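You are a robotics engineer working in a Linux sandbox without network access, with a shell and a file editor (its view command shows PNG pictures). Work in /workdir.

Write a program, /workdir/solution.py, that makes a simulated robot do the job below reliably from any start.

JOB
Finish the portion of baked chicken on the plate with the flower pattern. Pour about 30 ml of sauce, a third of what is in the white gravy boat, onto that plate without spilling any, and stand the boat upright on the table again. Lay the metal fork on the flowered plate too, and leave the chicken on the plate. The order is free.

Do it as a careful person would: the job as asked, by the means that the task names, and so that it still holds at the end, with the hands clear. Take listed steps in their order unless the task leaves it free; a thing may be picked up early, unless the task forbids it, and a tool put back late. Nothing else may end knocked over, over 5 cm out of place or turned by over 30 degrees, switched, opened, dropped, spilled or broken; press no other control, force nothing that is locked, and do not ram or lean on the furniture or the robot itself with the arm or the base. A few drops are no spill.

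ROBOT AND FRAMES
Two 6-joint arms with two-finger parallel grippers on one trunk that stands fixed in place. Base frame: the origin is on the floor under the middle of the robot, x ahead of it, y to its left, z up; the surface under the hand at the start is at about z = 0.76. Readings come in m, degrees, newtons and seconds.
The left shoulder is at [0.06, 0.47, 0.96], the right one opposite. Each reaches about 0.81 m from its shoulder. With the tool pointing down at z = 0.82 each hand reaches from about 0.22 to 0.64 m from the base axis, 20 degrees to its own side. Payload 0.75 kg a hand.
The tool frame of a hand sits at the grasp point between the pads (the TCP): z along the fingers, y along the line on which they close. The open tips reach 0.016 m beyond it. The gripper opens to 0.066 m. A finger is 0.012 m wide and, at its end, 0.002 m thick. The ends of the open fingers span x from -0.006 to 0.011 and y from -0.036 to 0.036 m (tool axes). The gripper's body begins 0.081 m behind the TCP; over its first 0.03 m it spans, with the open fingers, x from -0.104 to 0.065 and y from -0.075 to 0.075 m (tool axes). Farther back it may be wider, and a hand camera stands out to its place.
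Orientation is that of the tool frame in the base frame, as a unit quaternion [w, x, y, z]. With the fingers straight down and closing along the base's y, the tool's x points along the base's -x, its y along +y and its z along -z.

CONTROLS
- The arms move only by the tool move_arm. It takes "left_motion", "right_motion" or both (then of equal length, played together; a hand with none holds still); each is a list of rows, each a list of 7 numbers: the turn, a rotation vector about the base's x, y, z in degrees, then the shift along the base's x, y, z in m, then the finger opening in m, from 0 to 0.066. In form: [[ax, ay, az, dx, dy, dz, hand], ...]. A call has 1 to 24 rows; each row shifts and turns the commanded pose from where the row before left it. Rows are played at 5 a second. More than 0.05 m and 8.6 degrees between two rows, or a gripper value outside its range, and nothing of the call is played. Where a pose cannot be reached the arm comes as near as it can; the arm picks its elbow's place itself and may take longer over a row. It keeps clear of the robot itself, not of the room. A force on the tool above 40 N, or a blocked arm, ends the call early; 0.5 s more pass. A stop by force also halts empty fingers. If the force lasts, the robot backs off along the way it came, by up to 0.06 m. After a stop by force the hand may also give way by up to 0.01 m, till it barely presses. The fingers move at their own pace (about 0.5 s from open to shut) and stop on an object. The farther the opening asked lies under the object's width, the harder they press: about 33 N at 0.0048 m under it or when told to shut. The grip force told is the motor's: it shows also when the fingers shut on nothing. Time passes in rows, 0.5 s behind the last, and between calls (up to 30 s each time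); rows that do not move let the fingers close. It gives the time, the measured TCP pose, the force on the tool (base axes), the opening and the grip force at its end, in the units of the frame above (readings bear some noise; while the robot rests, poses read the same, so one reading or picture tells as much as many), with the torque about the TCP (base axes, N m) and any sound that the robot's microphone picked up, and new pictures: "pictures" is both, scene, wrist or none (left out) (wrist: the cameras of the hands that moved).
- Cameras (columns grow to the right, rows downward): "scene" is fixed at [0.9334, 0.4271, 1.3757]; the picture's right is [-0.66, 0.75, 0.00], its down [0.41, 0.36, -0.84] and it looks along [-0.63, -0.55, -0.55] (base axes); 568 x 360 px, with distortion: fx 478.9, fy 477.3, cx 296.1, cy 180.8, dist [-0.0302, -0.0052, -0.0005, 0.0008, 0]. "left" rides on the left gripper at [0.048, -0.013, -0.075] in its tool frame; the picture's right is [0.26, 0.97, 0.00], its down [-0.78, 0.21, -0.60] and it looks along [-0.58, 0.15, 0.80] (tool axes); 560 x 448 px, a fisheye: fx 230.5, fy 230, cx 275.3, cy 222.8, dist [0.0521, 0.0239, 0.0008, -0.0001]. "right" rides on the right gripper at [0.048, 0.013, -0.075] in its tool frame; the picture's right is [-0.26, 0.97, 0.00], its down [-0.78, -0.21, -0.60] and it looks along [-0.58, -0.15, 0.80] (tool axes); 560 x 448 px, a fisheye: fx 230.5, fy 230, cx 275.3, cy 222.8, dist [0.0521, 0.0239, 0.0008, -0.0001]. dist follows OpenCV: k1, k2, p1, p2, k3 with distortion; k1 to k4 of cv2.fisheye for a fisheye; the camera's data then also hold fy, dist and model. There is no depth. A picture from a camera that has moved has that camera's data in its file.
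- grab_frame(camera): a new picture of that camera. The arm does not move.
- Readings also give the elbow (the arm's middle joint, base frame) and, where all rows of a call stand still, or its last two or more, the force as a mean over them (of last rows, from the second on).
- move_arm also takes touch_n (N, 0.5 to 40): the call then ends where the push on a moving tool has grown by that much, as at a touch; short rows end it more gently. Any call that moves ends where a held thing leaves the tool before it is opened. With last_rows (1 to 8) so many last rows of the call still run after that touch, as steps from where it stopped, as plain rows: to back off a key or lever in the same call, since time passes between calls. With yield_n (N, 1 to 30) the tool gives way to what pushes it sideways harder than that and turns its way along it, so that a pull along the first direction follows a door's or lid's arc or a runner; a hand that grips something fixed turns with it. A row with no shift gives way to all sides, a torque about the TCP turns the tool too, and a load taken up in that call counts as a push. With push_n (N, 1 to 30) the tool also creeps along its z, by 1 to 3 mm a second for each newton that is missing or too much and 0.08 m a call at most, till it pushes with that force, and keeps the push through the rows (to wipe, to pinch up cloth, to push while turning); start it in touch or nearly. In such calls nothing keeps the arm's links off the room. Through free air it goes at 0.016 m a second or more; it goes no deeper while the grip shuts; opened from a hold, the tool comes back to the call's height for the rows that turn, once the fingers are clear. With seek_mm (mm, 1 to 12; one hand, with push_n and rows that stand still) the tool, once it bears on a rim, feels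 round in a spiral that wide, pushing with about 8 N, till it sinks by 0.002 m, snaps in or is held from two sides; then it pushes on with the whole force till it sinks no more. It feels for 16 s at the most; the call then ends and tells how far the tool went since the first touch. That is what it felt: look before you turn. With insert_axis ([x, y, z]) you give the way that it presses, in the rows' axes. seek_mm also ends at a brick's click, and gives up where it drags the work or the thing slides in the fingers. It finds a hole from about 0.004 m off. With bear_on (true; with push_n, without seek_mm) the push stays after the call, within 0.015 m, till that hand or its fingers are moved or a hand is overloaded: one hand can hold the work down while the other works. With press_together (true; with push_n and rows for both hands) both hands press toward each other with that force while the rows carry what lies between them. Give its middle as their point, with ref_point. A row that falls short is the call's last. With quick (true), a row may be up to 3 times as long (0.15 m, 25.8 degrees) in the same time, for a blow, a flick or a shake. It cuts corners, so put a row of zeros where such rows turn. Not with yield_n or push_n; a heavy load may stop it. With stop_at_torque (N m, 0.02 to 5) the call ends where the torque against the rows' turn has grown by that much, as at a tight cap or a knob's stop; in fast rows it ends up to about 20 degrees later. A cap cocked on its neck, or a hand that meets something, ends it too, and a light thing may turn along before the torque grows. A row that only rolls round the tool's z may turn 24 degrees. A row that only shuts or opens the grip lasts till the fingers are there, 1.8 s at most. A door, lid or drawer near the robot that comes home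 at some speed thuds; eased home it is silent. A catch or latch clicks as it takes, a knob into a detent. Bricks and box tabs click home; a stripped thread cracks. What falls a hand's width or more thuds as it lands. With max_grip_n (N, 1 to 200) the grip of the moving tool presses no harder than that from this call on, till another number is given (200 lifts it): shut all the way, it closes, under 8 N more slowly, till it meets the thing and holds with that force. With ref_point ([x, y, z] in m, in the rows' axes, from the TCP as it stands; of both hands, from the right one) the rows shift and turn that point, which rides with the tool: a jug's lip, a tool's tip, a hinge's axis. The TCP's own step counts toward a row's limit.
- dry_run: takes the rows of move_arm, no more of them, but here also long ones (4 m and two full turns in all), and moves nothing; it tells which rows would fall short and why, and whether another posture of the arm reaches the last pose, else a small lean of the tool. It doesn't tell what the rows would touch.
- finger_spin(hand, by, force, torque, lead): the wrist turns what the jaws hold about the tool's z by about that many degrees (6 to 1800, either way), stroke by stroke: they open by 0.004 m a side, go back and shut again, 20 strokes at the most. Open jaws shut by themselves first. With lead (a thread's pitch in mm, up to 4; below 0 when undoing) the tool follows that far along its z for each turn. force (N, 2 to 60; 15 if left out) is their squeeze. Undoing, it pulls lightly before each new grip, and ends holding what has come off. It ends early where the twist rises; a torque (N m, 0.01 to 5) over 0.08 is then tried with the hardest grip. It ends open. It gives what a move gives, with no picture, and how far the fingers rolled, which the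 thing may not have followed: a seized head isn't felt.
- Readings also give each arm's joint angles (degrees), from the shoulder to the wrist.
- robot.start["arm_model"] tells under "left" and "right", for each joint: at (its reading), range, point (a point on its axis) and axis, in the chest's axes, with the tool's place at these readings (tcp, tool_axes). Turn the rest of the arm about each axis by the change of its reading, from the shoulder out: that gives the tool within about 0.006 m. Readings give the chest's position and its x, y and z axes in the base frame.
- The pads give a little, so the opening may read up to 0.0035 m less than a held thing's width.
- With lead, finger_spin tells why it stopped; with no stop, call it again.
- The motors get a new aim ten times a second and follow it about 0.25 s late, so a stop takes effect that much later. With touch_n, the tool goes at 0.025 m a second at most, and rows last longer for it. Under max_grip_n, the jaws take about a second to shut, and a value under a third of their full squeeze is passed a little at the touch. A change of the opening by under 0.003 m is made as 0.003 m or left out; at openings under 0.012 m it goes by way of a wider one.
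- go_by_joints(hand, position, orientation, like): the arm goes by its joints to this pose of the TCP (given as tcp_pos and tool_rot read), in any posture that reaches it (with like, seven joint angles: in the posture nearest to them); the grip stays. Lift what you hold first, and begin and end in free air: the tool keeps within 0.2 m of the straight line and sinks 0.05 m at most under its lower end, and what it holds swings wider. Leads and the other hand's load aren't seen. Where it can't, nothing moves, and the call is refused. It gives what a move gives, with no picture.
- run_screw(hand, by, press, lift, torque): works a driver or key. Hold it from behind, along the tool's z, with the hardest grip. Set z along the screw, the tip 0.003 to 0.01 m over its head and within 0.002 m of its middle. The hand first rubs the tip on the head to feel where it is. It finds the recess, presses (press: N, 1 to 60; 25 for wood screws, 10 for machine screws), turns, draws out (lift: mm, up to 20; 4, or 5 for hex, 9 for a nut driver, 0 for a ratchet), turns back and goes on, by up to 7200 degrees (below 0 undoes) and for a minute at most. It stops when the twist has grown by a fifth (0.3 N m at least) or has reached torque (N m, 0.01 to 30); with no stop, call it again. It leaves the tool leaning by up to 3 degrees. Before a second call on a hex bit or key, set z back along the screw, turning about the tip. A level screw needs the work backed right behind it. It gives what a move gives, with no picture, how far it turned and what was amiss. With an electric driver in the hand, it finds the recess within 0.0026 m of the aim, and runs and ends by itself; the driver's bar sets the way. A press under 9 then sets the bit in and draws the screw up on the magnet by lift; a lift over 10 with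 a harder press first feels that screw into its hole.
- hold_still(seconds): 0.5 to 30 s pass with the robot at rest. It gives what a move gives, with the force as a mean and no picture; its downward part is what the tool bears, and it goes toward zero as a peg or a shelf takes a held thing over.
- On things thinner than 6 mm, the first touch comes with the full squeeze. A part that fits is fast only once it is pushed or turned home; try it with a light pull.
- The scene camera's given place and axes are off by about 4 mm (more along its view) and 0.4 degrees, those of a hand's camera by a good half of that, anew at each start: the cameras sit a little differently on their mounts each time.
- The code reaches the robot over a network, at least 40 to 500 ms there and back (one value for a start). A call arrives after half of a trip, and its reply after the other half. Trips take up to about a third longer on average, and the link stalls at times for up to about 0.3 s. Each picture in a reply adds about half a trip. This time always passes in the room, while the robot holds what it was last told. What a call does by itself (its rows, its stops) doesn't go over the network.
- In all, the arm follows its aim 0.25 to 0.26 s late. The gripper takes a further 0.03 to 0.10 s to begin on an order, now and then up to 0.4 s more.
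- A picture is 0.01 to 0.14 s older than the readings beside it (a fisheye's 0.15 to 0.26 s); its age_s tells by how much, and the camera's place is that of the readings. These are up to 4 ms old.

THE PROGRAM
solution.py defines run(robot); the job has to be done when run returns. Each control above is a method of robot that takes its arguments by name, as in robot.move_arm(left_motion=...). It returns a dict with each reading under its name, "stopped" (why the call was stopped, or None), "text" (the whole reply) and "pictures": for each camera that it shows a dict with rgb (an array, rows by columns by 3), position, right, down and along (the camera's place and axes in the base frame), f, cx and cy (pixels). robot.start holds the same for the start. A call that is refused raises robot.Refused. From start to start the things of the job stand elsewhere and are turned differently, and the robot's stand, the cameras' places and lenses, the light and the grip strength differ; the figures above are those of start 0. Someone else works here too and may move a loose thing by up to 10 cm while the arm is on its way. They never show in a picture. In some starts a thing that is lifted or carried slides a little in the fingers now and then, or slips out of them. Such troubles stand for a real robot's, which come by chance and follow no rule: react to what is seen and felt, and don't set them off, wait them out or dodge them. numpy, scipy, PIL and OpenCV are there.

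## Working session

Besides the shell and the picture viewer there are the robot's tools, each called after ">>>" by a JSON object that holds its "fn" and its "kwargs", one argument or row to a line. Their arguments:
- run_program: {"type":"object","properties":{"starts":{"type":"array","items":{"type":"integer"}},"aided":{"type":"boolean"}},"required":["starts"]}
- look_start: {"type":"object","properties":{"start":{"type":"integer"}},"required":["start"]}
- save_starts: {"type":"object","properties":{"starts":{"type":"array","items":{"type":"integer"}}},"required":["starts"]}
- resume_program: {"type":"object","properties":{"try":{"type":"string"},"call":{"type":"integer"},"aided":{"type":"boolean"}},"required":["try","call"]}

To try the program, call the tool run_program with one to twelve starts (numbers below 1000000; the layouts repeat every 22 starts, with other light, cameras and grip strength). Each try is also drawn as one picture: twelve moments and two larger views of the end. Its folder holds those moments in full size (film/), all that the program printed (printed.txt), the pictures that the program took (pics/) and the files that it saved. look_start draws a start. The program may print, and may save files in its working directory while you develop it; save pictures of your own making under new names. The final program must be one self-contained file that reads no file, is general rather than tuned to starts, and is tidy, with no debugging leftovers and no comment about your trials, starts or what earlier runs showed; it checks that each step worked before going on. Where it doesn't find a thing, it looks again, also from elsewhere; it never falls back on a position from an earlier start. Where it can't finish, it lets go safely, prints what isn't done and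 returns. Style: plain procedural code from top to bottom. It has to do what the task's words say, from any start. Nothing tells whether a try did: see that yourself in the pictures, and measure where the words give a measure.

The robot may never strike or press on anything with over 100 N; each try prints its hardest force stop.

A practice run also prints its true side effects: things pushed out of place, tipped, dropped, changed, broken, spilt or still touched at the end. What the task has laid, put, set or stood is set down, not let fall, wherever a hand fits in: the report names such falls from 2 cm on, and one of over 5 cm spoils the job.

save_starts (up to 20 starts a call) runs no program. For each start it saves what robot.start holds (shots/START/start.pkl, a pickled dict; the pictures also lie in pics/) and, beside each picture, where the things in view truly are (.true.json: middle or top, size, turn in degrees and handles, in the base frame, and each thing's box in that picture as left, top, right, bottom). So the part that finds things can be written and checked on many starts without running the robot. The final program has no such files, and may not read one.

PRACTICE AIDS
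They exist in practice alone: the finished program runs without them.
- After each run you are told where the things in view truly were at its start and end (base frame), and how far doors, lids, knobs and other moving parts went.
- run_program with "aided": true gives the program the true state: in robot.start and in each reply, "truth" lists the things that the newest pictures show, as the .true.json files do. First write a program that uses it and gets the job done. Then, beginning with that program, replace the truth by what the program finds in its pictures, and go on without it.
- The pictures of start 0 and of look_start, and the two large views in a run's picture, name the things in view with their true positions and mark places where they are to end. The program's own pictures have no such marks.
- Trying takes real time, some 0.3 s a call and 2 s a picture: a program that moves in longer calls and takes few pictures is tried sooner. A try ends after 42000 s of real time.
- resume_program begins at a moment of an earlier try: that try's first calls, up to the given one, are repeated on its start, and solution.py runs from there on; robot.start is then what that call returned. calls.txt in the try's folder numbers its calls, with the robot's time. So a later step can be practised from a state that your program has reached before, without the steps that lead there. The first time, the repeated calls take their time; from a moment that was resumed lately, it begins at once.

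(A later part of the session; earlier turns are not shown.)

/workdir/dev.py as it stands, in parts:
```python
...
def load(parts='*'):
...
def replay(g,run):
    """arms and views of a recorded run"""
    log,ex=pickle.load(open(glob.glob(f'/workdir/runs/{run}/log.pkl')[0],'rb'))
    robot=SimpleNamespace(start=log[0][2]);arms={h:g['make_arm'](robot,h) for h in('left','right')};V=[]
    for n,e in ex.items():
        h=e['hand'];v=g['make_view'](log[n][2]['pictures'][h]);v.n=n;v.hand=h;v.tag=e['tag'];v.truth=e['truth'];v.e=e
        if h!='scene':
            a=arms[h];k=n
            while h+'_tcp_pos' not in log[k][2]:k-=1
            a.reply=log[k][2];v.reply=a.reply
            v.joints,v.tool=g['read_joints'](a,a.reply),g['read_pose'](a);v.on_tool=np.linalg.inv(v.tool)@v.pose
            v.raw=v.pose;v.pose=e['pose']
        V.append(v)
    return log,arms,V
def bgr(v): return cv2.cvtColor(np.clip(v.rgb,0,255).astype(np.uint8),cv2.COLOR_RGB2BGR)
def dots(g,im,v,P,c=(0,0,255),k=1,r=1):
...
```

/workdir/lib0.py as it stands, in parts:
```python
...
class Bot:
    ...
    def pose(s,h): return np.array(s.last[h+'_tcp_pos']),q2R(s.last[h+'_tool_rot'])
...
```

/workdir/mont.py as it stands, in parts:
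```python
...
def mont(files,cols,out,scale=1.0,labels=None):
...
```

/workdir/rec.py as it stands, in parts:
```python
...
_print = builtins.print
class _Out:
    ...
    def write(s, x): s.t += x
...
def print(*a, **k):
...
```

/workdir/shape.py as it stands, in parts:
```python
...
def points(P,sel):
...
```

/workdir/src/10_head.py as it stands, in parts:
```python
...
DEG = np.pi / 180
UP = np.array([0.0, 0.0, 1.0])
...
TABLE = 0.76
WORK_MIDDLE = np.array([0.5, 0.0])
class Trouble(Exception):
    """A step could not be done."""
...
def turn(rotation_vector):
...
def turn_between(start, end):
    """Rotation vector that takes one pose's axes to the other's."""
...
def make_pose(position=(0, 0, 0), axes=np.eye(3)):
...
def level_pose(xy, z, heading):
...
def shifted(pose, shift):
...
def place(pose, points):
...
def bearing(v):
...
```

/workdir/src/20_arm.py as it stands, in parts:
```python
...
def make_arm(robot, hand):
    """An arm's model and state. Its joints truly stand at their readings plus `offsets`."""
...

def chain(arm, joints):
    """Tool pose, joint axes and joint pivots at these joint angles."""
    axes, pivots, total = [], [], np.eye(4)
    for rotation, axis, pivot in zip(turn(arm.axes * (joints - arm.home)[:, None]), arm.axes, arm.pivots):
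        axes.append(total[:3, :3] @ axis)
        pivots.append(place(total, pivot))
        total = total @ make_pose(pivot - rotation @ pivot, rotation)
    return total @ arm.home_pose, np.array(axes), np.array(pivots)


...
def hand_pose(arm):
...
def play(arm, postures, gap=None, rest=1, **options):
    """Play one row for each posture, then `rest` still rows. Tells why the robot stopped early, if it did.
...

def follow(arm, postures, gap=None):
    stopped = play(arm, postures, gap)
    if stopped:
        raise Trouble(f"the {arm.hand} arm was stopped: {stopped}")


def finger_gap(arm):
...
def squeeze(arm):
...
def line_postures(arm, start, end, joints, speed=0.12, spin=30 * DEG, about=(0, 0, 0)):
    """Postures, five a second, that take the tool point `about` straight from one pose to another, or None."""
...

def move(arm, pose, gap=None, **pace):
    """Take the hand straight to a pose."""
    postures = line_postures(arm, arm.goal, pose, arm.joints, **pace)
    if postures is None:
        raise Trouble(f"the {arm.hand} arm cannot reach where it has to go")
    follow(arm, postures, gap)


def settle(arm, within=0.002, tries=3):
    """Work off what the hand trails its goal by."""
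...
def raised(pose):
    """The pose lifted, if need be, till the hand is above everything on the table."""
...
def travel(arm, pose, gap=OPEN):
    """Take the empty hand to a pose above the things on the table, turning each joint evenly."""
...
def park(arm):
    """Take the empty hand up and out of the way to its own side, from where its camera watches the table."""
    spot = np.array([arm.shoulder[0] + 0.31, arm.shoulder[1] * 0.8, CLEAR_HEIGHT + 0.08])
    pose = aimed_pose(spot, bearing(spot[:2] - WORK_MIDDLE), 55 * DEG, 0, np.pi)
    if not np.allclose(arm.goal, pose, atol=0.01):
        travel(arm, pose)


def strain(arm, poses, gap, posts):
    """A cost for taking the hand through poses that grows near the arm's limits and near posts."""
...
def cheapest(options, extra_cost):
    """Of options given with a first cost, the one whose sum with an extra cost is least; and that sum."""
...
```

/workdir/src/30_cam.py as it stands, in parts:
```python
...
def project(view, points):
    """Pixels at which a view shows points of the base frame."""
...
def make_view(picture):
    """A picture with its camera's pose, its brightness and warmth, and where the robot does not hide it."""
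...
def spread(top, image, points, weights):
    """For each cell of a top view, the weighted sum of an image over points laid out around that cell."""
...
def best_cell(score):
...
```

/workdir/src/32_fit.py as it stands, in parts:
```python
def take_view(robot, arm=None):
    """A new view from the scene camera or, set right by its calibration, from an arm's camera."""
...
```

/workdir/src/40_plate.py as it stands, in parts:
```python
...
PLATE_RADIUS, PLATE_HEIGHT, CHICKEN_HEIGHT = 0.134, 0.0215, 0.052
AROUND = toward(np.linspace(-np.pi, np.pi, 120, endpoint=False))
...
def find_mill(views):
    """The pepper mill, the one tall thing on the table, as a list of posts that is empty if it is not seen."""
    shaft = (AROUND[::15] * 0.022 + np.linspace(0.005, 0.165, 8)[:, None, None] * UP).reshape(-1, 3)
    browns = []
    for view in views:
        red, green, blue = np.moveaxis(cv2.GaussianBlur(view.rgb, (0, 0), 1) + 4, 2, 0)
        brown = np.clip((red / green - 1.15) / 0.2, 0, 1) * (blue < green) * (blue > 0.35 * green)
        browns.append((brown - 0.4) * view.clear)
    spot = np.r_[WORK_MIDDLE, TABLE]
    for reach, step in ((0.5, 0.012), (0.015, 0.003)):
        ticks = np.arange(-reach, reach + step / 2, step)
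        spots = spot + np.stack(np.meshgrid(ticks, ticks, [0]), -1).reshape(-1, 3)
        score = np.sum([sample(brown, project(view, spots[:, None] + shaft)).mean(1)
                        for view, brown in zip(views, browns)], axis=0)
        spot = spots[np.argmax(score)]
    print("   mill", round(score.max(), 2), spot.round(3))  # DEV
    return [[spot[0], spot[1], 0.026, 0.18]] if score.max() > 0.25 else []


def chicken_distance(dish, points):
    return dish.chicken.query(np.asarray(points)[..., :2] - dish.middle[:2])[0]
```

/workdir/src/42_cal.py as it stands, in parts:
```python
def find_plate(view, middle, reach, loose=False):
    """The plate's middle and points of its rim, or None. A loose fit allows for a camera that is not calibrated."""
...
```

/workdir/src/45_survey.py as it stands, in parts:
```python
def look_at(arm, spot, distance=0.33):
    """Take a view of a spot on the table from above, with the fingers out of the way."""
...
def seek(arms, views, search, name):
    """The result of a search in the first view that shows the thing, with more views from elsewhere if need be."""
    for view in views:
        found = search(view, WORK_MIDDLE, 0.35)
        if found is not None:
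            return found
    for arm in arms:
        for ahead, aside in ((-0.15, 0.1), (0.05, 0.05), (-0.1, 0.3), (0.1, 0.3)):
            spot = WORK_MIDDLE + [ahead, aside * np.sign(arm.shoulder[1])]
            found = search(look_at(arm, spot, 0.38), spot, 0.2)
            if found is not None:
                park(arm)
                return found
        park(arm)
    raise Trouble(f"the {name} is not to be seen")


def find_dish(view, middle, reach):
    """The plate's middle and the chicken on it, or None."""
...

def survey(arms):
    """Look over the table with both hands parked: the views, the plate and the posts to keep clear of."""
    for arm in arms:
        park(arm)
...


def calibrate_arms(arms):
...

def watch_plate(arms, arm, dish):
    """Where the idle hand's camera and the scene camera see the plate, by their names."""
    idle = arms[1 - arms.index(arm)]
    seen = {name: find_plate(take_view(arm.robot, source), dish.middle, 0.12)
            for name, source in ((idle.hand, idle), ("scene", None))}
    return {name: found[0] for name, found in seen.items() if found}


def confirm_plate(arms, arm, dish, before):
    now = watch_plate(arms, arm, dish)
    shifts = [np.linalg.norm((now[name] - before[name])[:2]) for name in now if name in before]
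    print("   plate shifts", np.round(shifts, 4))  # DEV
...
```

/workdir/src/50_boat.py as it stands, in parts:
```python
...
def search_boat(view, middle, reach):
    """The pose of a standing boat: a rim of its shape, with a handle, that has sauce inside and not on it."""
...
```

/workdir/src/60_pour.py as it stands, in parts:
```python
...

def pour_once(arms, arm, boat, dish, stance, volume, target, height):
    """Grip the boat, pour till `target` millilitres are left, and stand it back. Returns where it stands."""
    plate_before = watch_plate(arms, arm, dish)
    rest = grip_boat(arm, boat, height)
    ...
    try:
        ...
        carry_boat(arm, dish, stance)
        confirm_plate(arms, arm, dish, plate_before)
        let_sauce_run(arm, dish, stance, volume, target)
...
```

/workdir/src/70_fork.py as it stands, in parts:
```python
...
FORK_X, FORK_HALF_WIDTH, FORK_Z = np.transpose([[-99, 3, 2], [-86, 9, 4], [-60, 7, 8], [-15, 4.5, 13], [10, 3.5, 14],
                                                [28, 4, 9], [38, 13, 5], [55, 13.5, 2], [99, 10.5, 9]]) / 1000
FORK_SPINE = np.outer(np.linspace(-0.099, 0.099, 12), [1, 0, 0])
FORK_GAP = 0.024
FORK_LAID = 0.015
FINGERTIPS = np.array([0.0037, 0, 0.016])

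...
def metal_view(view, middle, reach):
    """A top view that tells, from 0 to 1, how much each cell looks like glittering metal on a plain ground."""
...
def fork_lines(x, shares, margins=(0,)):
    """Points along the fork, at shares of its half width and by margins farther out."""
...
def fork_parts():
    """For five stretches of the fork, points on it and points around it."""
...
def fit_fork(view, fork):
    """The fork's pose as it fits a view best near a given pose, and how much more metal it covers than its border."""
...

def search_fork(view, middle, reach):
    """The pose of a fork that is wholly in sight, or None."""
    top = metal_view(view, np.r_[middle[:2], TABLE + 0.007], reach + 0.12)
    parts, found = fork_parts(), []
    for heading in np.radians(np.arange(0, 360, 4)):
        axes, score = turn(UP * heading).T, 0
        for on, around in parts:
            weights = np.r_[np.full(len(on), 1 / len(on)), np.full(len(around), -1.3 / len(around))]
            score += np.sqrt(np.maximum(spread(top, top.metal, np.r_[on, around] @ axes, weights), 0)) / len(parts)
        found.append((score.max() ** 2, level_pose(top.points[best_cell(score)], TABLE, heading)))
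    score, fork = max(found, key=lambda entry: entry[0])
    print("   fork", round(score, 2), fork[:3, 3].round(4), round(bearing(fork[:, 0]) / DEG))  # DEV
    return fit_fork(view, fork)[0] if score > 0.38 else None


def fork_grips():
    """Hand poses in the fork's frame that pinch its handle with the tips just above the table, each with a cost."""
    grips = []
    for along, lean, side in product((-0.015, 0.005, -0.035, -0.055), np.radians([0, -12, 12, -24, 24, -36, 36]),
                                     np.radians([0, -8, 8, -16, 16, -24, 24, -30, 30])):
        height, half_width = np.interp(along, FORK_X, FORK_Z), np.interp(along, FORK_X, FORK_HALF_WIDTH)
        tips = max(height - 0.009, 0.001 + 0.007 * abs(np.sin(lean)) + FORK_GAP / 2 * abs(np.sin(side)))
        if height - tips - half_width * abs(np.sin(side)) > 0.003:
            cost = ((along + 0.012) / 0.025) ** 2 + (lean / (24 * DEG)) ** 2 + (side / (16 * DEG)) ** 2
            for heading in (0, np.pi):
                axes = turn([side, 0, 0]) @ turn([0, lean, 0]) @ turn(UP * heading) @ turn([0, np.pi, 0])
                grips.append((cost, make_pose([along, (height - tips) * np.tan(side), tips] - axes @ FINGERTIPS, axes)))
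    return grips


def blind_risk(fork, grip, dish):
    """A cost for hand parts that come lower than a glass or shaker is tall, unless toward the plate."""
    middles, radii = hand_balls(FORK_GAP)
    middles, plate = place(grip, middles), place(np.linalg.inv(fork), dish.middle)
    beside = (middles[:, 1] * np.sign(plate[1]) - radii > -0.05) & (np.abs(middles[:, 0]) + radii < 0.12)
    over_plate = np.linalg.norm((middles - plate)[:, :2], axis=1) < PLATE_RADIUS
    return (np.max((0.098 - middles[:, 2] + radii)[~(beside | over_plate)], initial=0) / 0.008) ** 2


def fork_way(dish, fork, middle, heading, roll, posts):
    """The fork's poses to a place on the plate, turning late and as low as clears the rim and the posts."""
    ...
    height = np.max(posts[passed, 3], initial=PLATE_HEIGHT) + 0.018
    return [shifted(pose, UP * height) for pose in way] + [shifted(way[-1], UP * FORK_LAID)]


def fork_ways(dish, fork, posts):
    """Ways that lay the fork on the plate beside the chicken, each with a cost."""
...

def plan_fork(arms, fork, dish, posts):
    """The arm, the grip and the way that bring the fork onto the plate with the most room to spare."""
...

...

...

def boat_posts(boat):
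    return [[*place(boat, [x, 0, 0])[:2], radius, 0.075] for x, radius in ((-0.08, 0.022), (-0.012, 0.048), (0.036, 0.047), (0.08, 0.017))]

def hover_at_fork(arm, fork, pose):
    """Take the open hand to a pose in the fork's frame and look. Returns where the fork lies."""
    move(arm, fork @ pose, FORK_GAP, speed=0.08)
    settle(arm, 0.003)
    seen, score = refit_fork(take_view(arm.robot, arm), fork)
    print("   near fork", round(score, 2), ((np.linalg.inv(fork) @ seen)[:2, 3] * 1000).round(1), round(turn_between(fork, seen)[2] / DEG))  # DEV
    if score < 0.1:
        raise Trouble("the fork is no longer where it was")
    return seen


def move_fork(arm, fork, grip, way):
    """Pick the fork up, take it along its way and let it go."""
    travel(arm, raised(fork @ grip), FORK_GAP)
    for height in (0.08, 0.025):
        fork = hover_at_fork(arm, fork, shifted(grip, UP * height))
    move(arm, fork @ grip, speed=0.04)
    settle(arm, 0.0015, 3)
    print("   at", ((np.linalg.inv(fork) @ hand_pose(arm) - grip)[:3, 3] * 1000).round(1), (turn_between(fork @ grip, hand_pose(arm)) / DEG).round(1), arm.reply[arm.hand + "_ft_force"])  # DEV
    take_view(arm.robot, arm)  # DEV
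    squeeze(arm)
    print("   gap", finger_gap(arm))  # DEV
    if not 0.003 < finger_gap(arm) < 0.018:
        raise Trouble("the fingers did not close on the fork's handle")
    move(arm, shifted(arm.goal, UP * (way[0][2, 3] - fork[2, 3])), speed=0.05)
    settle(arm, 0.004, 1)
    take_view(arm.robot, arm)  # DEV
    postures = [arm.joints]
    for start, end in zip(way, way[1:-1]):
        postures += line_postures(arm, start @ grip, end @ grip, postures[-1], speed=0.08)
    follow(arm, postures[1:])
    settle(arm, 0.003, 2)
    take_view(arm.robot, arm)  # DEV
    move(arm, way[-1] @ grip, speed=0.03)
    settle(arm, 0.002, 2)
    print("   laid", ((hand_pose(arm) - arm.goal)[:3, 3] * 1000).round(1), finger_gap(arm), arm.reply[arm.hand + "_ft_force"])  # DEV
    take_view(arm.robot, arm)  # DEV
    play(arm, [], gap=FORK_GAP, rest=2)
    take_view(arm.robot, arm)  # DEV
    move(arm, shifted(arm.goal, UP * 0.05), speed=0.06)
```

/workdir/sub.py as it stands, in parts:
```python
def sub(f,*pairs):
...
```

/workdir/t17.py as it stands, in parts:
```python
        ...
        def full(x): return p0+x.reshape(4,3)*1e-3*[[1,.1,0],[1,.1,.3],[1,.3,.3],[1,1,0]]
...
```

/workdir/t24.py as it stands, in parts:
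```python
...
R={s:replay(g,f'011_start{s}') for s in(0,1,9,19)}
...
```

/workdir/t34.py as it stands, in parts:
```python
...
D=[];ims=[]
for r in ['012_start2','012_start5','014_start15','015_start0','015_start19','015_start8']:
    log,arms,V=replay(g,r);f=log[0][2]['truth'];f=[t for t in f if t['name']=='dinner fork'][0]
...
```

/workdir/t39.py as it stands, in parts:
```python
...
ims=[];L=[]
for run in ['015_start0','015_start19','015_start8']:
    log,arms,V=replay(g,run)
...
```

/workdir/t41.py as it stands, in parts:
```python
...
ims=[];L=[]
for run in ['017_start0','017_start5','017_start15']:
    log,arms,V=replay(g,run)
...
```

View /workdir/v/a.png

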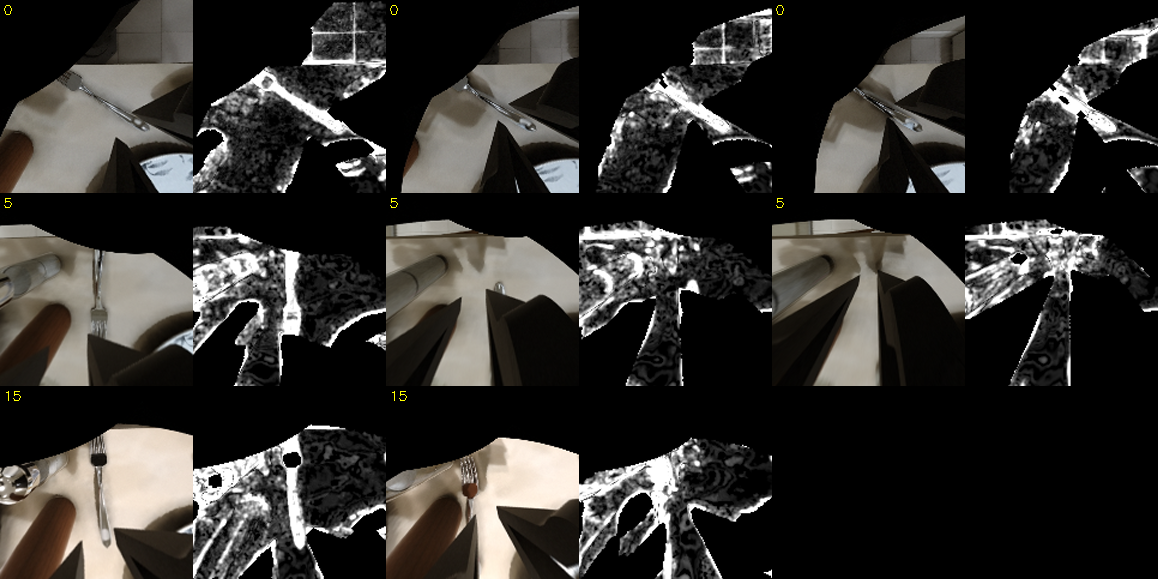

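```bash
cd /workdir && cat > t42.py <<'EOF'
from dev import *
import sys,os
g=load();globals().update(g)
D=[]
for run in sorted(os.listdir('runs')):
    if run[:3] in('012','015','017') and os.path.exists(f'runs/{run}/log.pkl'):
        try: log,arms,V=replay(g,run)
        except Exception as e: print(run,e);continue
        for v in V:
            if v.hand!='scene' and v.tag in('over','fork','boat','after') and v.pose[2,3]>1.03 and v.pose[2,2]<-.7:
                D.append(SimpleNamespace(run=run,hand=v.hand,tag=v.tag,lens=v.lens,pose=v.pose,truth=v.truth))
pickle.dump(D,open('over.pkl','wb'));print(len(D))
EOF
python3 t42.py
cat > fk.py <<'EOF'
def search2(view, middle, reach):
    top = metal_view(view, np.r_[middle[:2], TABLE + 0.007], reach + 0.12)
    parts, found = fork_parts(), []
    within = np.linalg.norm(top.points[..., :2] - middle[:2], axis=2) < reach
    flanks = fork_lines(np.arange(-0.07, 0.07, 0.004), (-1, 1), (0.01, 0.016, 0.022))
    for heading in np.radians(np.arange(0, 360, 4)):
        axes, score = turn(UP * heading).T, 0
        for on, around in parts:
            weights = np.r_[np.full(len(on), 1 / len(on)), np.full(len(around), -1.3 / len(around))]
            score += np.sqrt(np.maximum(spread(top, top.metal, np.r_[on, around] @ axes, weights), 0)) / len(parts)
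        unlike = np.abs(spread(top, top.warmth, flanks @ axes, 2 * np.sign(flanks[:, 1]) / len(flanks)))
        busy = spread(top, top.metal + 1 - top.clear, flanks @ axes, 1 / len(flanks))
        c = best_cell(score * within)
        found.append((score[c] ** 2, level_pose(top.points[c], TABLE, heading), unlike[c], busy[c]))
    return found
EOF
cat > t43.py <<'EOF'
from dev import *
g=load();exec(open('fk.py').read(),g);globals().update(g)
for d in pickle.load(open('over.pkl','rb')):
    v=make_view(d.lens);v.pose=d.pose;f=d.truth['dinner fork'];c=np.array(f['centre']);pl=np.array(d.truth['flowered plate']['centre'])
    found=search2(v,v.pose[:3,3],.25)
    near=[x for x in found if np.linalg.norm((x[1][:3,3]-c)[:2])<.06];far=[x for x in found if not any(x is n for n in near)]
    t=lambda L:(lambda b:f"{b[0]:.2f} u{b[2]:.2f} b{b[3]:.2f} at {(b[1][:2,3]-pl[:2]).round(2)}")(max(L,key=lambda x:x[0])) if L else '-'
    print(d.run[9:],d.hand[0],d.tag,round(np.linalg.norm((v.pose[:3,3]-c)[:2]),2),t(near),'|',t(far))
EOF
python3 t43.py
```

```text
41
0 l fork 0.06 0.49 u0.01 b0.21 at [-0.21 -0.11] | 0.30 u0.13 b0.56 at [-0.3  -0.23]
0 r fork 0.06 0.59 u0.00 b0.24 at [-0.21 -0.11] | 0.27 u0.06 b0.75 at [-0.12 -0.34]
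0 l boat 0.26 0.42 u0.00 b0.22 at [-0.2 -0.1] | 0.43 u0.15 b0.65 at [0.15 0.15]
2 l fork 0.06 0.47 u0.06 b0.25 at [-0.19 -0.11] | 0.25 u0.15 b0.85 at [ 0.09 -0.06]
2 r fork 0.06 0.65 u0.01 b0.12 at [-0.2 -0.1] | 0.22 u0.33 b0.62 at [-0.22  0.02]
2 l boat 0.23 0.54 u0.02 b0.18 at [-0.19 -0.11] | 0.22 u0.12 b0.79 at [0.13 0.15]
2 l after 0.21 0.29 u0.02 b0.42 at [-0.19 -0.11] | 0.42 u0.14 b0.54 at [-0.06 -0.21]
5 l fork 0.14 0.34 u0.03 b0.25 at [-0.19 -0.18] | 0.28 u0.32 b0.64 at [-0.09  0.17]
5 r fork 0.06 0.67 u0.02 b0.10 at [-0.18 -0.17] | 0.25 u0.24 b0.39 at [-0.14 -0.41]
5 l boat 0.29 - | 0.28 u0.14 b0.58 at [-0.29 -0.02]
5 l after 0.33 - | 0.30 u0.25 b0.60 at [0.15 0.03]
0 l fork 0.05 0.50 u0.01 b0.21 at [-0.21 -0.11] | 0.24 u0.15 b0.68 at [-0.33 -0.27]
0 r fork 0.06 0.58 u0.00 b0.24 at [-0.21 -0.11] | 0.28 u0.05 b0.73 at [-0.12 -0.35]
0 l boat 0.25 - | 0.40 u0.04 b0.20 at [-0.17 -0.05]
0 l boat 0.27 0.40 u0.01 b0.17 at [-0.2  -0.09] | 0.27 u0.01 b0.26 at [-0.16 -0.05]
0 l after 0.25 0.17 u0.04 b0.41 at [-0.2 -0.1] | 0.39 u0.03 b0.22 at [-0.17 -0.04]
19 l fork 0.05 0.61 u0.00 b0.14 at [-0.17 -0.1 ] | 0.32 u0.34 b0.55 at [-0.1   0.02]
19 r fork 0.05 0.57 u0.00 b0.15 at [-0.17 -0.12] | 0.23 u0.66 b0.77 at [-0.23  0.09]
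19 l boat 0.23 0.28 u0.02 b0.41 at [-0.17 -0.09] | 0.35 u0.14 b0.51 at [-0.04 -0.18]
19 l boat 0.27 0.46 u0.00 b0.14 at [-0.17 -0.09] | 0.24 u0.02 b0.91 at [-0.1   0.36]
19 l after 0.23 0.28 u0.02 b0.41 at [-0.17 -0.09] | 0.35 u0.16 b0.51 at [-0.04 -0.19]
8 l fork 0.23 0.57 u0.00 b0.17 at [-0.05 -0.17] | 0.29 u0.05 b0.16 at [-0.26 -0.14]
8 r fork 0.06 0.52 u0.01 b0.28 at [-0.06 -0.17] | 0.33 u0.07 b0.67 at [-0.05  0.02]
8 l boat 0.32 - | 0.30 u0.12 b0.63 at [-0.19  0.16]
8 l boat 0.34 - | 0.30 u0.22 b0.57 at [-0.05  0.11]
8 l after 0.3 - | 0.32 u0.07 b0.94 at [0.1  0.24]
0 l over 0.28 0.28 u0.00 b0.22 at [-0.19 -0.09] | 0.31 u0.61 b0.75 at [-0.02  0.26]
0 r over 0.07 0.60 u0.00 b0.23 at [-0.21 -0.11] | 0.26 u0.09 b0.56 at [-0.06 -0.27]
0 r fork 0.2 0.50 u0.01 b0.19 at [-0.21 -0.12] | 0.40 u0.13 b0.44 at [ 0.05 -0.23]
0 r fork 0.05 0.54 u0.01 b0.24 at [-0.21 -0.11] | 0.29 u0.15 b0.62 at [-0.35 -0.26]
0 r after 0.03 0.39 u0.06 b0.36 at [-0.06 -0.02] | 0.30 u0.38 b0.67 at [0.11 0.14]
15 l over 0.18 0.41 u0.07 b0.21 at [-0.16 -0.17] | 0.32 u0.08 b0.18 at [-0.03 -0.14]
15 r over 0.11 0.57 u0.14 b0.28 at [-0.17 -0.18] | 0.34 u0.19 b0.34 at [-0.07 -0.52]
15 l fork 0.3 - | 0.33 u0.09 b0.56 at [-0.19 -0.07]
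15 l fork 0.06 0.52 u0.06 b0.17 at [-0.16 -0.17] | 0.39 u0.19 b0.42 at [ 0.07 -0.13]
5 l over 0.26 0.07 u0.01 b0.30 at [-0.17 -0.16] | 0.26 u0.17 b0.39 at [-0.06  0.04]
5 r over 0.03 0.69 u0.02 b0.09 at [-0.18 -0.17] | 0.31 u0.24 b0.52 at [-0.12 -0.41]
5 r fork 0.11 0.54 u0.04 b0.26 at [-0.18 -0.17] | 0.38 u0.05 b0.52 at [-0.29 -0.15]
5 r fork 0.05 0.65 u0.02 b0.09 at [-0.18 -0.17] | 0.29 u0.06 b0.21 at [ 0.04 -0.23]
8 l over 0.36 - | 0.28 u0.28 b0.96 at [-0.01  0.41]
8 r over 0.13 0.37 u0.04 b0.37 at [-0.06 -0.17] | 0.25 u0.09 b0.57 at [-0.19 -0.19]
```

```bash
cd /workdir && cat > t44.py <<'EOF'
from dev import *
g=load();globals().update(g);ims=[];L=[]
for run in ['017_start0','017_start5','017_start15','017_start8']:
    log,arms,V=replay(g,run)
    S=[v for v in V if v.tag=='survey'];O=[v for v in V if v.tag=='over'];F=[v for v in V if v.tag=='fork']
    m=np.array(V[-1].truth['pepper mill']['centre']);print(run,m)
    for c in (S,S+O,S+F,S+O+F,F): 
        if c: find_mill(c)
    for v in (S+F+O)[:5]:
        im=bgr(v);P=m*[1,1,0]+TABLE*UP+(AROUND[::10]*.026+np.array([0,.09,.18])[:,None,None]*UP).reshape(-1,3)
        dots(g,im,v,P,r=.7);u=project(v,m).astype(int);im=cv2.copyMakeBorder(im,200,200,200,200,0)
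        ims.append(im[u[1]+110:u[1]+290,u[0]+110:u[0]+290]);L.append(run[9:]+v.hand[0]+v.tag)
mont(ims,5,'v/a.png',1.5,L)
EOF
python3 t44.py
```

```text
017_start0 [ 0.41  -0.245  0.85 ]
   mill 0.92 [ 0.42  -0.242  0.76 ]
   mill 1.24 [ 0.42  -0.242  0.76 ]
   mill 1.14 [ 0.42  -0.248  0.76 ]
   mill 1.43 [ 0.42  -0.248  0.76 ]
   mill 0.26 [ 0.429 -0.257  0.76 ]
017_start5 [ 0.46  -0.195  0.85 ]
   mill 0.96 [ 0.459 -0.197  0.76 ]
   mill 1.39 [ 0.459 -0.2    0.76 ]
   mill 1.05 [ 0.459 -0.197  0.76 ]
   mill 1.47 [ 0.459 -0.2    0.76 ]
   mill 0.2 [ 0.486 -0.2    0.76 ]
017_start15 [ 0.41  -0.095  0.85 ]
   mill 0.62 [ 0.408 -0.068  0.76 ]
   mill 1.14 [ 0.411 -0.08   0.76 ]
   mill 1.11 [ 0.414 -0.098  0.76 ]
   mill 1.69 [ 0.417 -0.086  0.76 ]
   mill 0.72 [ 0.417 -0.095  0.76 ]
017_start8 [ 0.41  -0.295  0.85 ]
   mill 0.9 [ 0.405 -0.299  0.76 ]
   mill 0.91 [ 0.411 -0.299  0.76 ]
   mill 0.9 [ 0.405 -0.299  0.76 ]
   mill 0.91 [ 0.411 -0.299  0.76 ]
```

View /workdir/v/a.png

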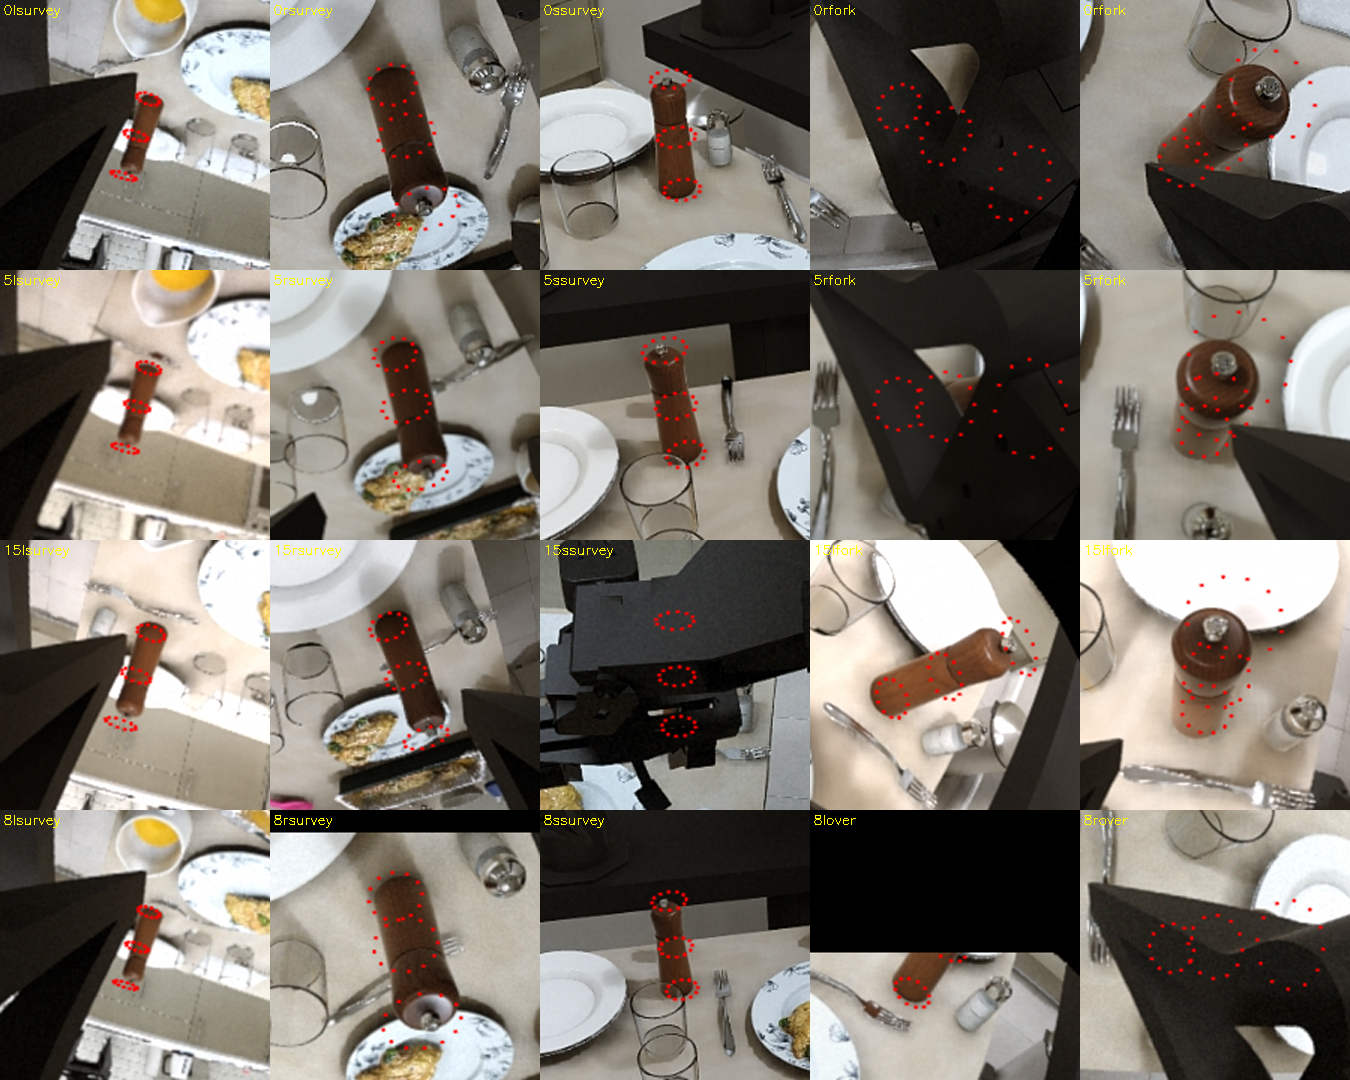

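```bash
cd /workdir && cat > t44.py <<'EOF'
from dev import *
src=''.join(open(f).read() for f in sorted(glob.glob('/workdir/src/*.py')))
g=load();R={r:replay(g,r)[2] for r in ['017_start0','017_start5','017_start15','017_start8','015_start0','015_start19','015_start8','012_start2','012_start5']}
for r,h,lo in ((.022,.165,.005),(.022,.155,.005),(.024,.155,.002),(.024,.15,.002),(.026,.155,.002)):
    g={};exec(src.replace('AROUND[::15] * 0.022 + np.linspace(0.005, 0.165, 8)',f'AROUND[::10] * {r} + np.linspace({lo}, {h}, 10)').replace('print("   mill"','("'+'"'),g)
    E=[]
    for run,V in R.items():
        S=[v for v in V if v.tag=='survey'][-3:];F=[v for v in V if v.tag=='fork'];m=np.array(V[-1].truth['pepper mill']['centre'])
        E.append([np.linalg.norm(np.array((g['find_mill'](c) or [[0,0]])[0][:2])-m[:2])*1000 for c in (S,S+F)])
    print(r,h,np.array(E).T.round().astype(int).tolist())
EOF
python3 t44.py
```

```text
0.022 0.165 [[7, 2, 36, 7, 7, 12, 7, 15, 4], [8, 2, 7, 7, 8, 16, 8, 12, 7]]
0.022 0.155 [[8, 2, 21, 7, 8, 12, 7, 15, 7], [8, 2, 9, 7, 8, 16, 8, 12, 4]]
0.024 0.155 [[10, 6, 24, 1, 7, 12, 1, 19, 9], [7, 6, 7, 1, 7, 12, 1, 16, 9]]
0.024 0.15 [[10, 6, 30, 1, 7, 12, 1, 19, 9], [7, 6, 7, 1, 8, 12, 1, 16, 9]]
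0.026 0.155 [[10, 11, 22, 1, 10, 8, 1, 21, 11], [10, 6, 12, 1, 7, 8, 1, 18, 11]]
```

```bash
cd /workdir && python3 - <<'EOF'
from sub import sub
sub('src/40_plate.py','AROUND[::15] * 0.022 + np.linspace(0.005, 0.165, 8)','AROUND[::12] * 0.023 + np.linspace(0.003, 0.155, 8)')
sub('src/40_plate.py','''def chicken_distance(''','''def ground_height(dish, points):
    """How high above the table the plate's top is under each point; zero beside the plate."""
    radius = np.linalg.norm((points - dish.middle)[..., :2], axis=-1)
    return np.interp(radius, [0.06, 0.085, PLATE_RADIUS], [0.006, 0.014, PLATE_HEIGHT], right=0)


def chicken_distance(''')
sub('src/45_survey.py','''    travel(arm, pose)
    return take_view(arm.robot, arm)
''','''    park(arm.other)
    travel(arm, pose)
    return take_view(arm.robot, arm)
''','''        for ahead, aside in ((-0.15, 0.1), (0.05, 0.05), (-0.1, 0.3), (0.1, 0.3)):
            spot = WORK_MIDDLE + [ahead, aside * np.sign(arm.shoulder[1])]
            found = search(look_at(arm, spot, 0.38), spot, 0.2)
            if found is not None:
                park(arm)
                return found
        park(arm)
''','''        for ahead, aside in ((-0.12, 0.08), (0.03, 0.16), (-0.1, 0.3), (0.1, 0.3)):
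            spot = WORK_MIDDLE + [ahead, aside * np.sign(arm.shoulder[1])]
            found = search(look_at(arm, spot, 0.38), spot, 0.22)
            if found is not None:
                return found
''','''def watch_plate(arms, arm, dish):
    """Where the idle hand's camera and the scene camera see the plate, by their names."""
    idle = arms[1 - arms.index(arm)]
    seen = {name: find_plate(take_view(arm.robot, source), dish.middle, 0.12)
            for name, source in ((idle.hand, idle), ("scene", None))}
''','''def watch_plate(arm, dish):
    """Where the idle hand's camera and the scene camera see the plate, by their names."""
    seen = {name: find_plate(take_view(arm.robot, source), dish.middle, 0.12)
            for name, source in ((arm.other.hand, arm.other), ("scene", None))}
''','''def confirm_plate(arms, arm, dish, before):
    now = watch_plate(arms, arm, dish)''','''def confirm_plate(arm, dish, before):
    now = watch_plate(arm, dish)''','''def survey(arms):''','''def look_at_dish(arm, dish):
    """A view of the plate from above, and the plate as this arm sees it."""
    view = look_at(arm, dish.middle)
    seen = find_dish(view, dish.middle, 0.12)
    if seen is None:
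        raise Trouble("the plate is no longer where it was")
    return view, seen


def survey(arms):''')
sub('src/60_pour.py','watch_plate(arms, arm, dish)','watch_plate(arm, dish)','confirm_plate(arms, arm, dish, plate_before)','confirm_plate(arm, dish, plate_before)','def pour_once(arms, arm,','def pour_once(arm,')
sub('src/20_arm.py','''def chain(arm, joints):''','''def make_arms(robot):
    left, right = (make_arm(robot, hand) for hand in ("left", "right"))
    left.other, right.other = right, left
    return [left, right]


def chain(arm, joints):''','''def follow(arm, postures, gap=None):
    stopped''','''def follow(arm, postures, gap=None):
    stopped''','''def move(arm, pose, gap=None, **pace):
    """Take the hand straight to a pose."""
    postures = line_postures(arm, arm.goal, pose, arm.joints, **pace)
    if postures is None:
        raise Trouble(f"the {arm.hand} arm cannot reach where it has to go")
    follow(arm, postures, gap)
''','''def move_through(arm, poses, gap=None, **pace):
    """Take the hand straight from pose to pose."""
    postures = [arm.joints]
    for start, end in zip([arm.goal] + poses, poses):
        leg = line_postures(arm, start, end, postures[-1], **pace)
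        if leg is None:
            raise Trouble(f"the {arm.hand} arm cannot reach where it has to go")
        postures += leg
    follow(arm, postures[1:], gap)


def move(arm, pose, gap=None, **pace):
    move_through(arm, [pose], gap, **pace)
''')
s=open('src/70_fork.py').read()
a=s.index('def search_fork');b=s.index('def fork_grips')
s=s[:a]+'''def search_fork(view, middle, reach):
    """The likeliest pose of a fork that is wholly in sight with like, plain ground on both sides; and its score."""
    top = metal_view(view, np.r_[middle[:2], TABLE + 0.007], reach + 0.12)
    within = np.linalg.norm(top.points[..., :2] - middle[:2], axis=2) < reach
    parts, flanks, found = fork_parts(), fork_lines(np.arange(-0.07, 0.07, 0.004), (-1, 1), (0.01, 0.016, 0.022)), []
    for heading in np.radians(np.arange(0, 360, 4)):
        axes, score = turn(UP * heading).T, 0
        for on, around in parts:
            weights = np.r_[np.full(len(on), 1 / len(on)), np.full(len(around), -1.3 / len(around))]
            score += np.sqrt(np.maximum(spread(top, top.metal, np.r_[on, around] @ axes, weights), 0)) / len(parts)
        busy = spread(top, top.metal + ~top.clear, flanks @ axes, 1 / len(flanks))
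        unlike = spread(top, top.warmth, flanks @ axes, np.sign(flanks[:, 1]) / len(flanks))
        score = (score ** 2 - np.maximum(busy - 0.3, 0) - np.abs(unlike)) * within
        found.append((level_pose(top.points[best_cell(score)], TABLE, heading), score.max()))
    b = max(found, key=lambda entry: entry[1])  # DEV
    print("   fork", round(b[1], 2), b[0][:2, 3].round(3), round(bearing(b[0][:, 0]) / DEG))  # DEV
    return max(found, key=lambda entry: entry[1])


def look_at_fork(arm, spot):
    """A view from right above a spot, and the pose of the fork that lies there or None."""
    view = look_at(arm, spot, 0.3)
    fork, score = search_fork(view, spot, 0.12)
    return view, fit_fork(view, fork)[0] if score > 0.28 else None


def by_nearness(arms, spot):
    return sorted(arms, key=lambda arm: np.linalg.norm(arm.shoulder - spot))


def find_fork(arms, views):
    def search(view, middle, reach):
        guess, score = search_fork(view, middle, min(reach, 0.28))
        return look_at_fork(by_nearness(arms, guess[:3, 3])[0], guess[:3, 3])[1] if score > 0.22 else None

    return seek(arms, views, search, "fork")


def resting(dish, fork, slopes=np.linspace(-0.2, 0.2, 41)):
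    """The fork's pose, at the place and heading of the given one, when it rests on the table or the plate."""
    x = FORK_SPINE[:, 0]
    room = ground_height(dish, place(fork, FORK_SPINE)) - np.maximum(np.interp(x, FORK_X, FORK_Z) - 0.003, 0)
    height, slope = min((np.max(room - slope * x) + 1e-4 * abs(slope), slope) for slope in slopes)
    return level_pose(fork[:2, 3], TABLE + height, bearing(fork[:, 0])) @ make_pose(axes=turn([0, -slope, 0]))


def lies_on_plate(dish, fork):
    radii = np.linalg.norm((place(fork, FORK_SPINE) - dish.middle)[:, :2], axis=1)
    return radii.max() < PLATE_RADIUS + 0.015


'''+s[b:]
s=s.replace('np.linspace(-0.099, 0.099, 12)','np.linspace(-0.099, 0.099, 28)').replace('FORK_LAID = 0.015\n','')
s=s.replace('''[shifted(way[-1], UP * FORK_LAID)]''','''[shifted(way[-1], UP * (PLATE_HEIGHT - 0.004))]''')
a=s.index('def plan_fork');b=s.index('def boat_posts')
s=s[:a]+'''def plan_fork(arm, fork, dish, posts):
    """The grip and the way that bring the fork onto the plate with the most room to spare, and their cost."""
    posts = posts + [[*(dish.middle[:2] + point), 0.003, CHICKEN_HEIGHT] for point in dish.chicken.data[::7]]
    ways, options = fork_ways(dish, fork, posts), []
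    for cost, grip in fork_grips():
        cost += blind_risk(fork, grip, dish)
        tips = place(fork @ grip, FINGERTIPS + np.outer([-0.8, 0.8], [0, FORK_GAP, 0]))
        if cost < 40 and np.all(tips[:, 2] + 0.005 > TABLE + ground_height(dish, tips)):
            cost += strain(arm, [raised(fork @ grip)] + [shifted(fork @ grip, UP * up) for up in (0.1, 0.05, 0)], FORK_GAP, posts)
            options += [(cost + more, (grip, way)) for more, way in ways if cost + more < 40]

    def effort(option):
        grip, way = option
        if strain(arm, [way[-1] @ grip], FORK_GAP, posts) == np.inf:
            return np.inf
        return strain(arm, [pose @ grip for pose in way], FORK_GAP, posts)

    return cheapest(options, effort)


'''+s[b:s.index('def hover_at_fork')]+'''def hover_at_fork(arm, fork, pose):
    """Take the open hand to a pose in the fork's frame and look. Returns the fork's pose, set right sideways."""
    move(arm, fork @ pose, FORK_GAP, speed=0.08)
    settle(arm, 0.003)
    seen, score = fit_fork(take_view(arm.robot, arm), fork)
    along, aside, _ = (np.linalg.inv(fork) @ seen)[:3, 3]
    print("   near fork", round(score, 2), round(along * 1000), round(aside * 1000), round(turn_between(fork, seen)[2] / DEG))  # DEV
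    if score < 0.28 or abs(along) > 0.022:
        raise Trouble("the fork is no longer where it was")
    return fork @ make_pose([0, (np.linalg.inv(fork) @ seen @ pose)[1, 3] - pose[1, 3], 0])


def put_fork_down(arm, dish, grip):
    """Lower the fork till it is just above what lies under it, let go and back off upward."""
    fork = arm.goal @ np.linalg.inv(grip)
    if finger_gap(arm) > 0.001:
        move(arm, shifted(arm.goal, UP * min(0, resting(dish, fork, [0])[2, 3] + 0.003 - fork[2, 3])), speed=0.03)
        settle(arm, 0.002, 2)
    print("   laid", ((hand_pose(arm) - arm.goal)[:3, 3] * 1000).round(1), finger_gap(arm), (arm.goal @ np.linalg.inv(grip))[:3, 3].round(4))  # DEV
    take_view(arm.robot, arm)  # DEV
    play(arm, [], gap=FORK_GAP, rest=2)
    move(arm, shifted(arm.goal, UP * 0.05), speed=0.06)


def move_fork(arm, fork, dish, grip, way):
    """Pick the fork up, take it along its way and lay it down."""
    travel(arm, raised(fork @ grip), FORK_GAP)
    for height in (0.08, 0.025):
        fork = hover_at_fork(arm, fork, shifted(grip, UP * height))
    move(arm, fork @ grip, speed=0.04)
    settle(arm, 0.0015, 2)
    print("   at", ((np.linalg.inv(fork) @ hand_pose(arm) - grip)[:3, 3] * 1000).round(1), (turn_between(fork @ grip, hand_pose(arm)) / DEG).round(1))  # DEV
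    take_view(arm.robot, arm)  # DEV
    try:
        squeeze(arm)
        print("   gap", finger_gap(arm))  # DEV
        if not 0.001 < finger_gap(arm) < 0.018:
            raise Trouble("the fingers did not close on the fork's handle")
        move(arm, shifted(arm.goal, UP * (way[0][2, 3] - fork[2, 3])), speed=0.05)
        settle(arm, 0.004, 1)
        take_view(arm.robot, arm)  # DEV
        move_through(arm, [pose @ grip for pose in way[1:-1]], speed=0.08)
        settle(arm, 0.003, 2)
        if finger_gap(arm) < 0.001:
            raise Trouble("the fork has slipped out of the fingers")
    finally:
        put_fork_down(arm, dish, grip)


def lay_fork(arms, job):
    """Bring the fork onto the plate with the arm that does it best, and see that it lies there."""
    views, dish, _ = survey(arms)
    boats = [boat for boat in (search_boat(view, WORK_MIDDLE, 0.35) for view in views) if boat is not None]
    guess, plans = find_fork(arms, views), []
    for arm in by_nearness(arms, guess[:3, 3]):
        fork_view, fork = look_at_fork(arm, guess[:3, 3])
        dish_view, dish = look_at_dish(arm, dish)
        dish.chicken = job.chicken or dish.chicken
        if fork is not None:
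            if lies_on_plate(dish, fork):
                return
            posts = find_mill(views + [fork_view, dish_view]) + [post for boat in boats[:1] for post in boat_posts(boat)]
            fork = resting(dish, fork)
            plan, cost = plan_fork(arm, fork, dish, posts)
            print("   fork plan", arm.hand, round(cost, 1), plan and (plan[0][:3].round(3).tolist(), (plan[1][-1][:2, 3] - dish.middle[:2]).round(3), plan[1][0][2, 3]))  # DEV
            plans += [(cost, arm, fork, dish, *plan)] if plan else []
            if cost < 12:
                break
    if not plans:
        raise Trouble("no arm can bring the fork to the plate")
    _, arm, fork, dish, grip, way = min(plans, key=lambda plan: plan[0])
    park(arm.other)
    move_fork(arm, fork, dish, grip, way)
    view, dish = look_at_dish(arm, dish)
    fork, score = fit_fork(view, resting(dish, way[-1], [0]))
    print("   after", round(score, 2), (fork - way[-1])[:2, 3].round(3), arm.robot.truth.get("dinner fork"))  # DEV
    if score < 0.15 or not lies_on_plate(dish, fork):
        raise Trouble("the fork is not to be seen on the plate")
'''
open('src/70_fork.py','w').write(s)
EOF
cat > exp11.py <<'EOF'


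def run(robot):
    arms = make_arms(robot)
    job = SimpleNamespace(chicken=None)
    robot.tag = 'cal'
    calibrate_arms(arms)
    robot.tag = 'fork'
    for attempt in range(4):
        try:
            lay_fork(arms, job)
            break
        except Trouble as e:
            print('TROUBLE', e); _print('T', e)
    for arm in arms: park(arm)
EOF
grep -n HANDS src/*.py; sed -i '/^HANDS = /d' src/10_head.py; ./mk.sh exp11.py
```

```text
src/10_head.py:19:HANDS = ("left", "right")
```

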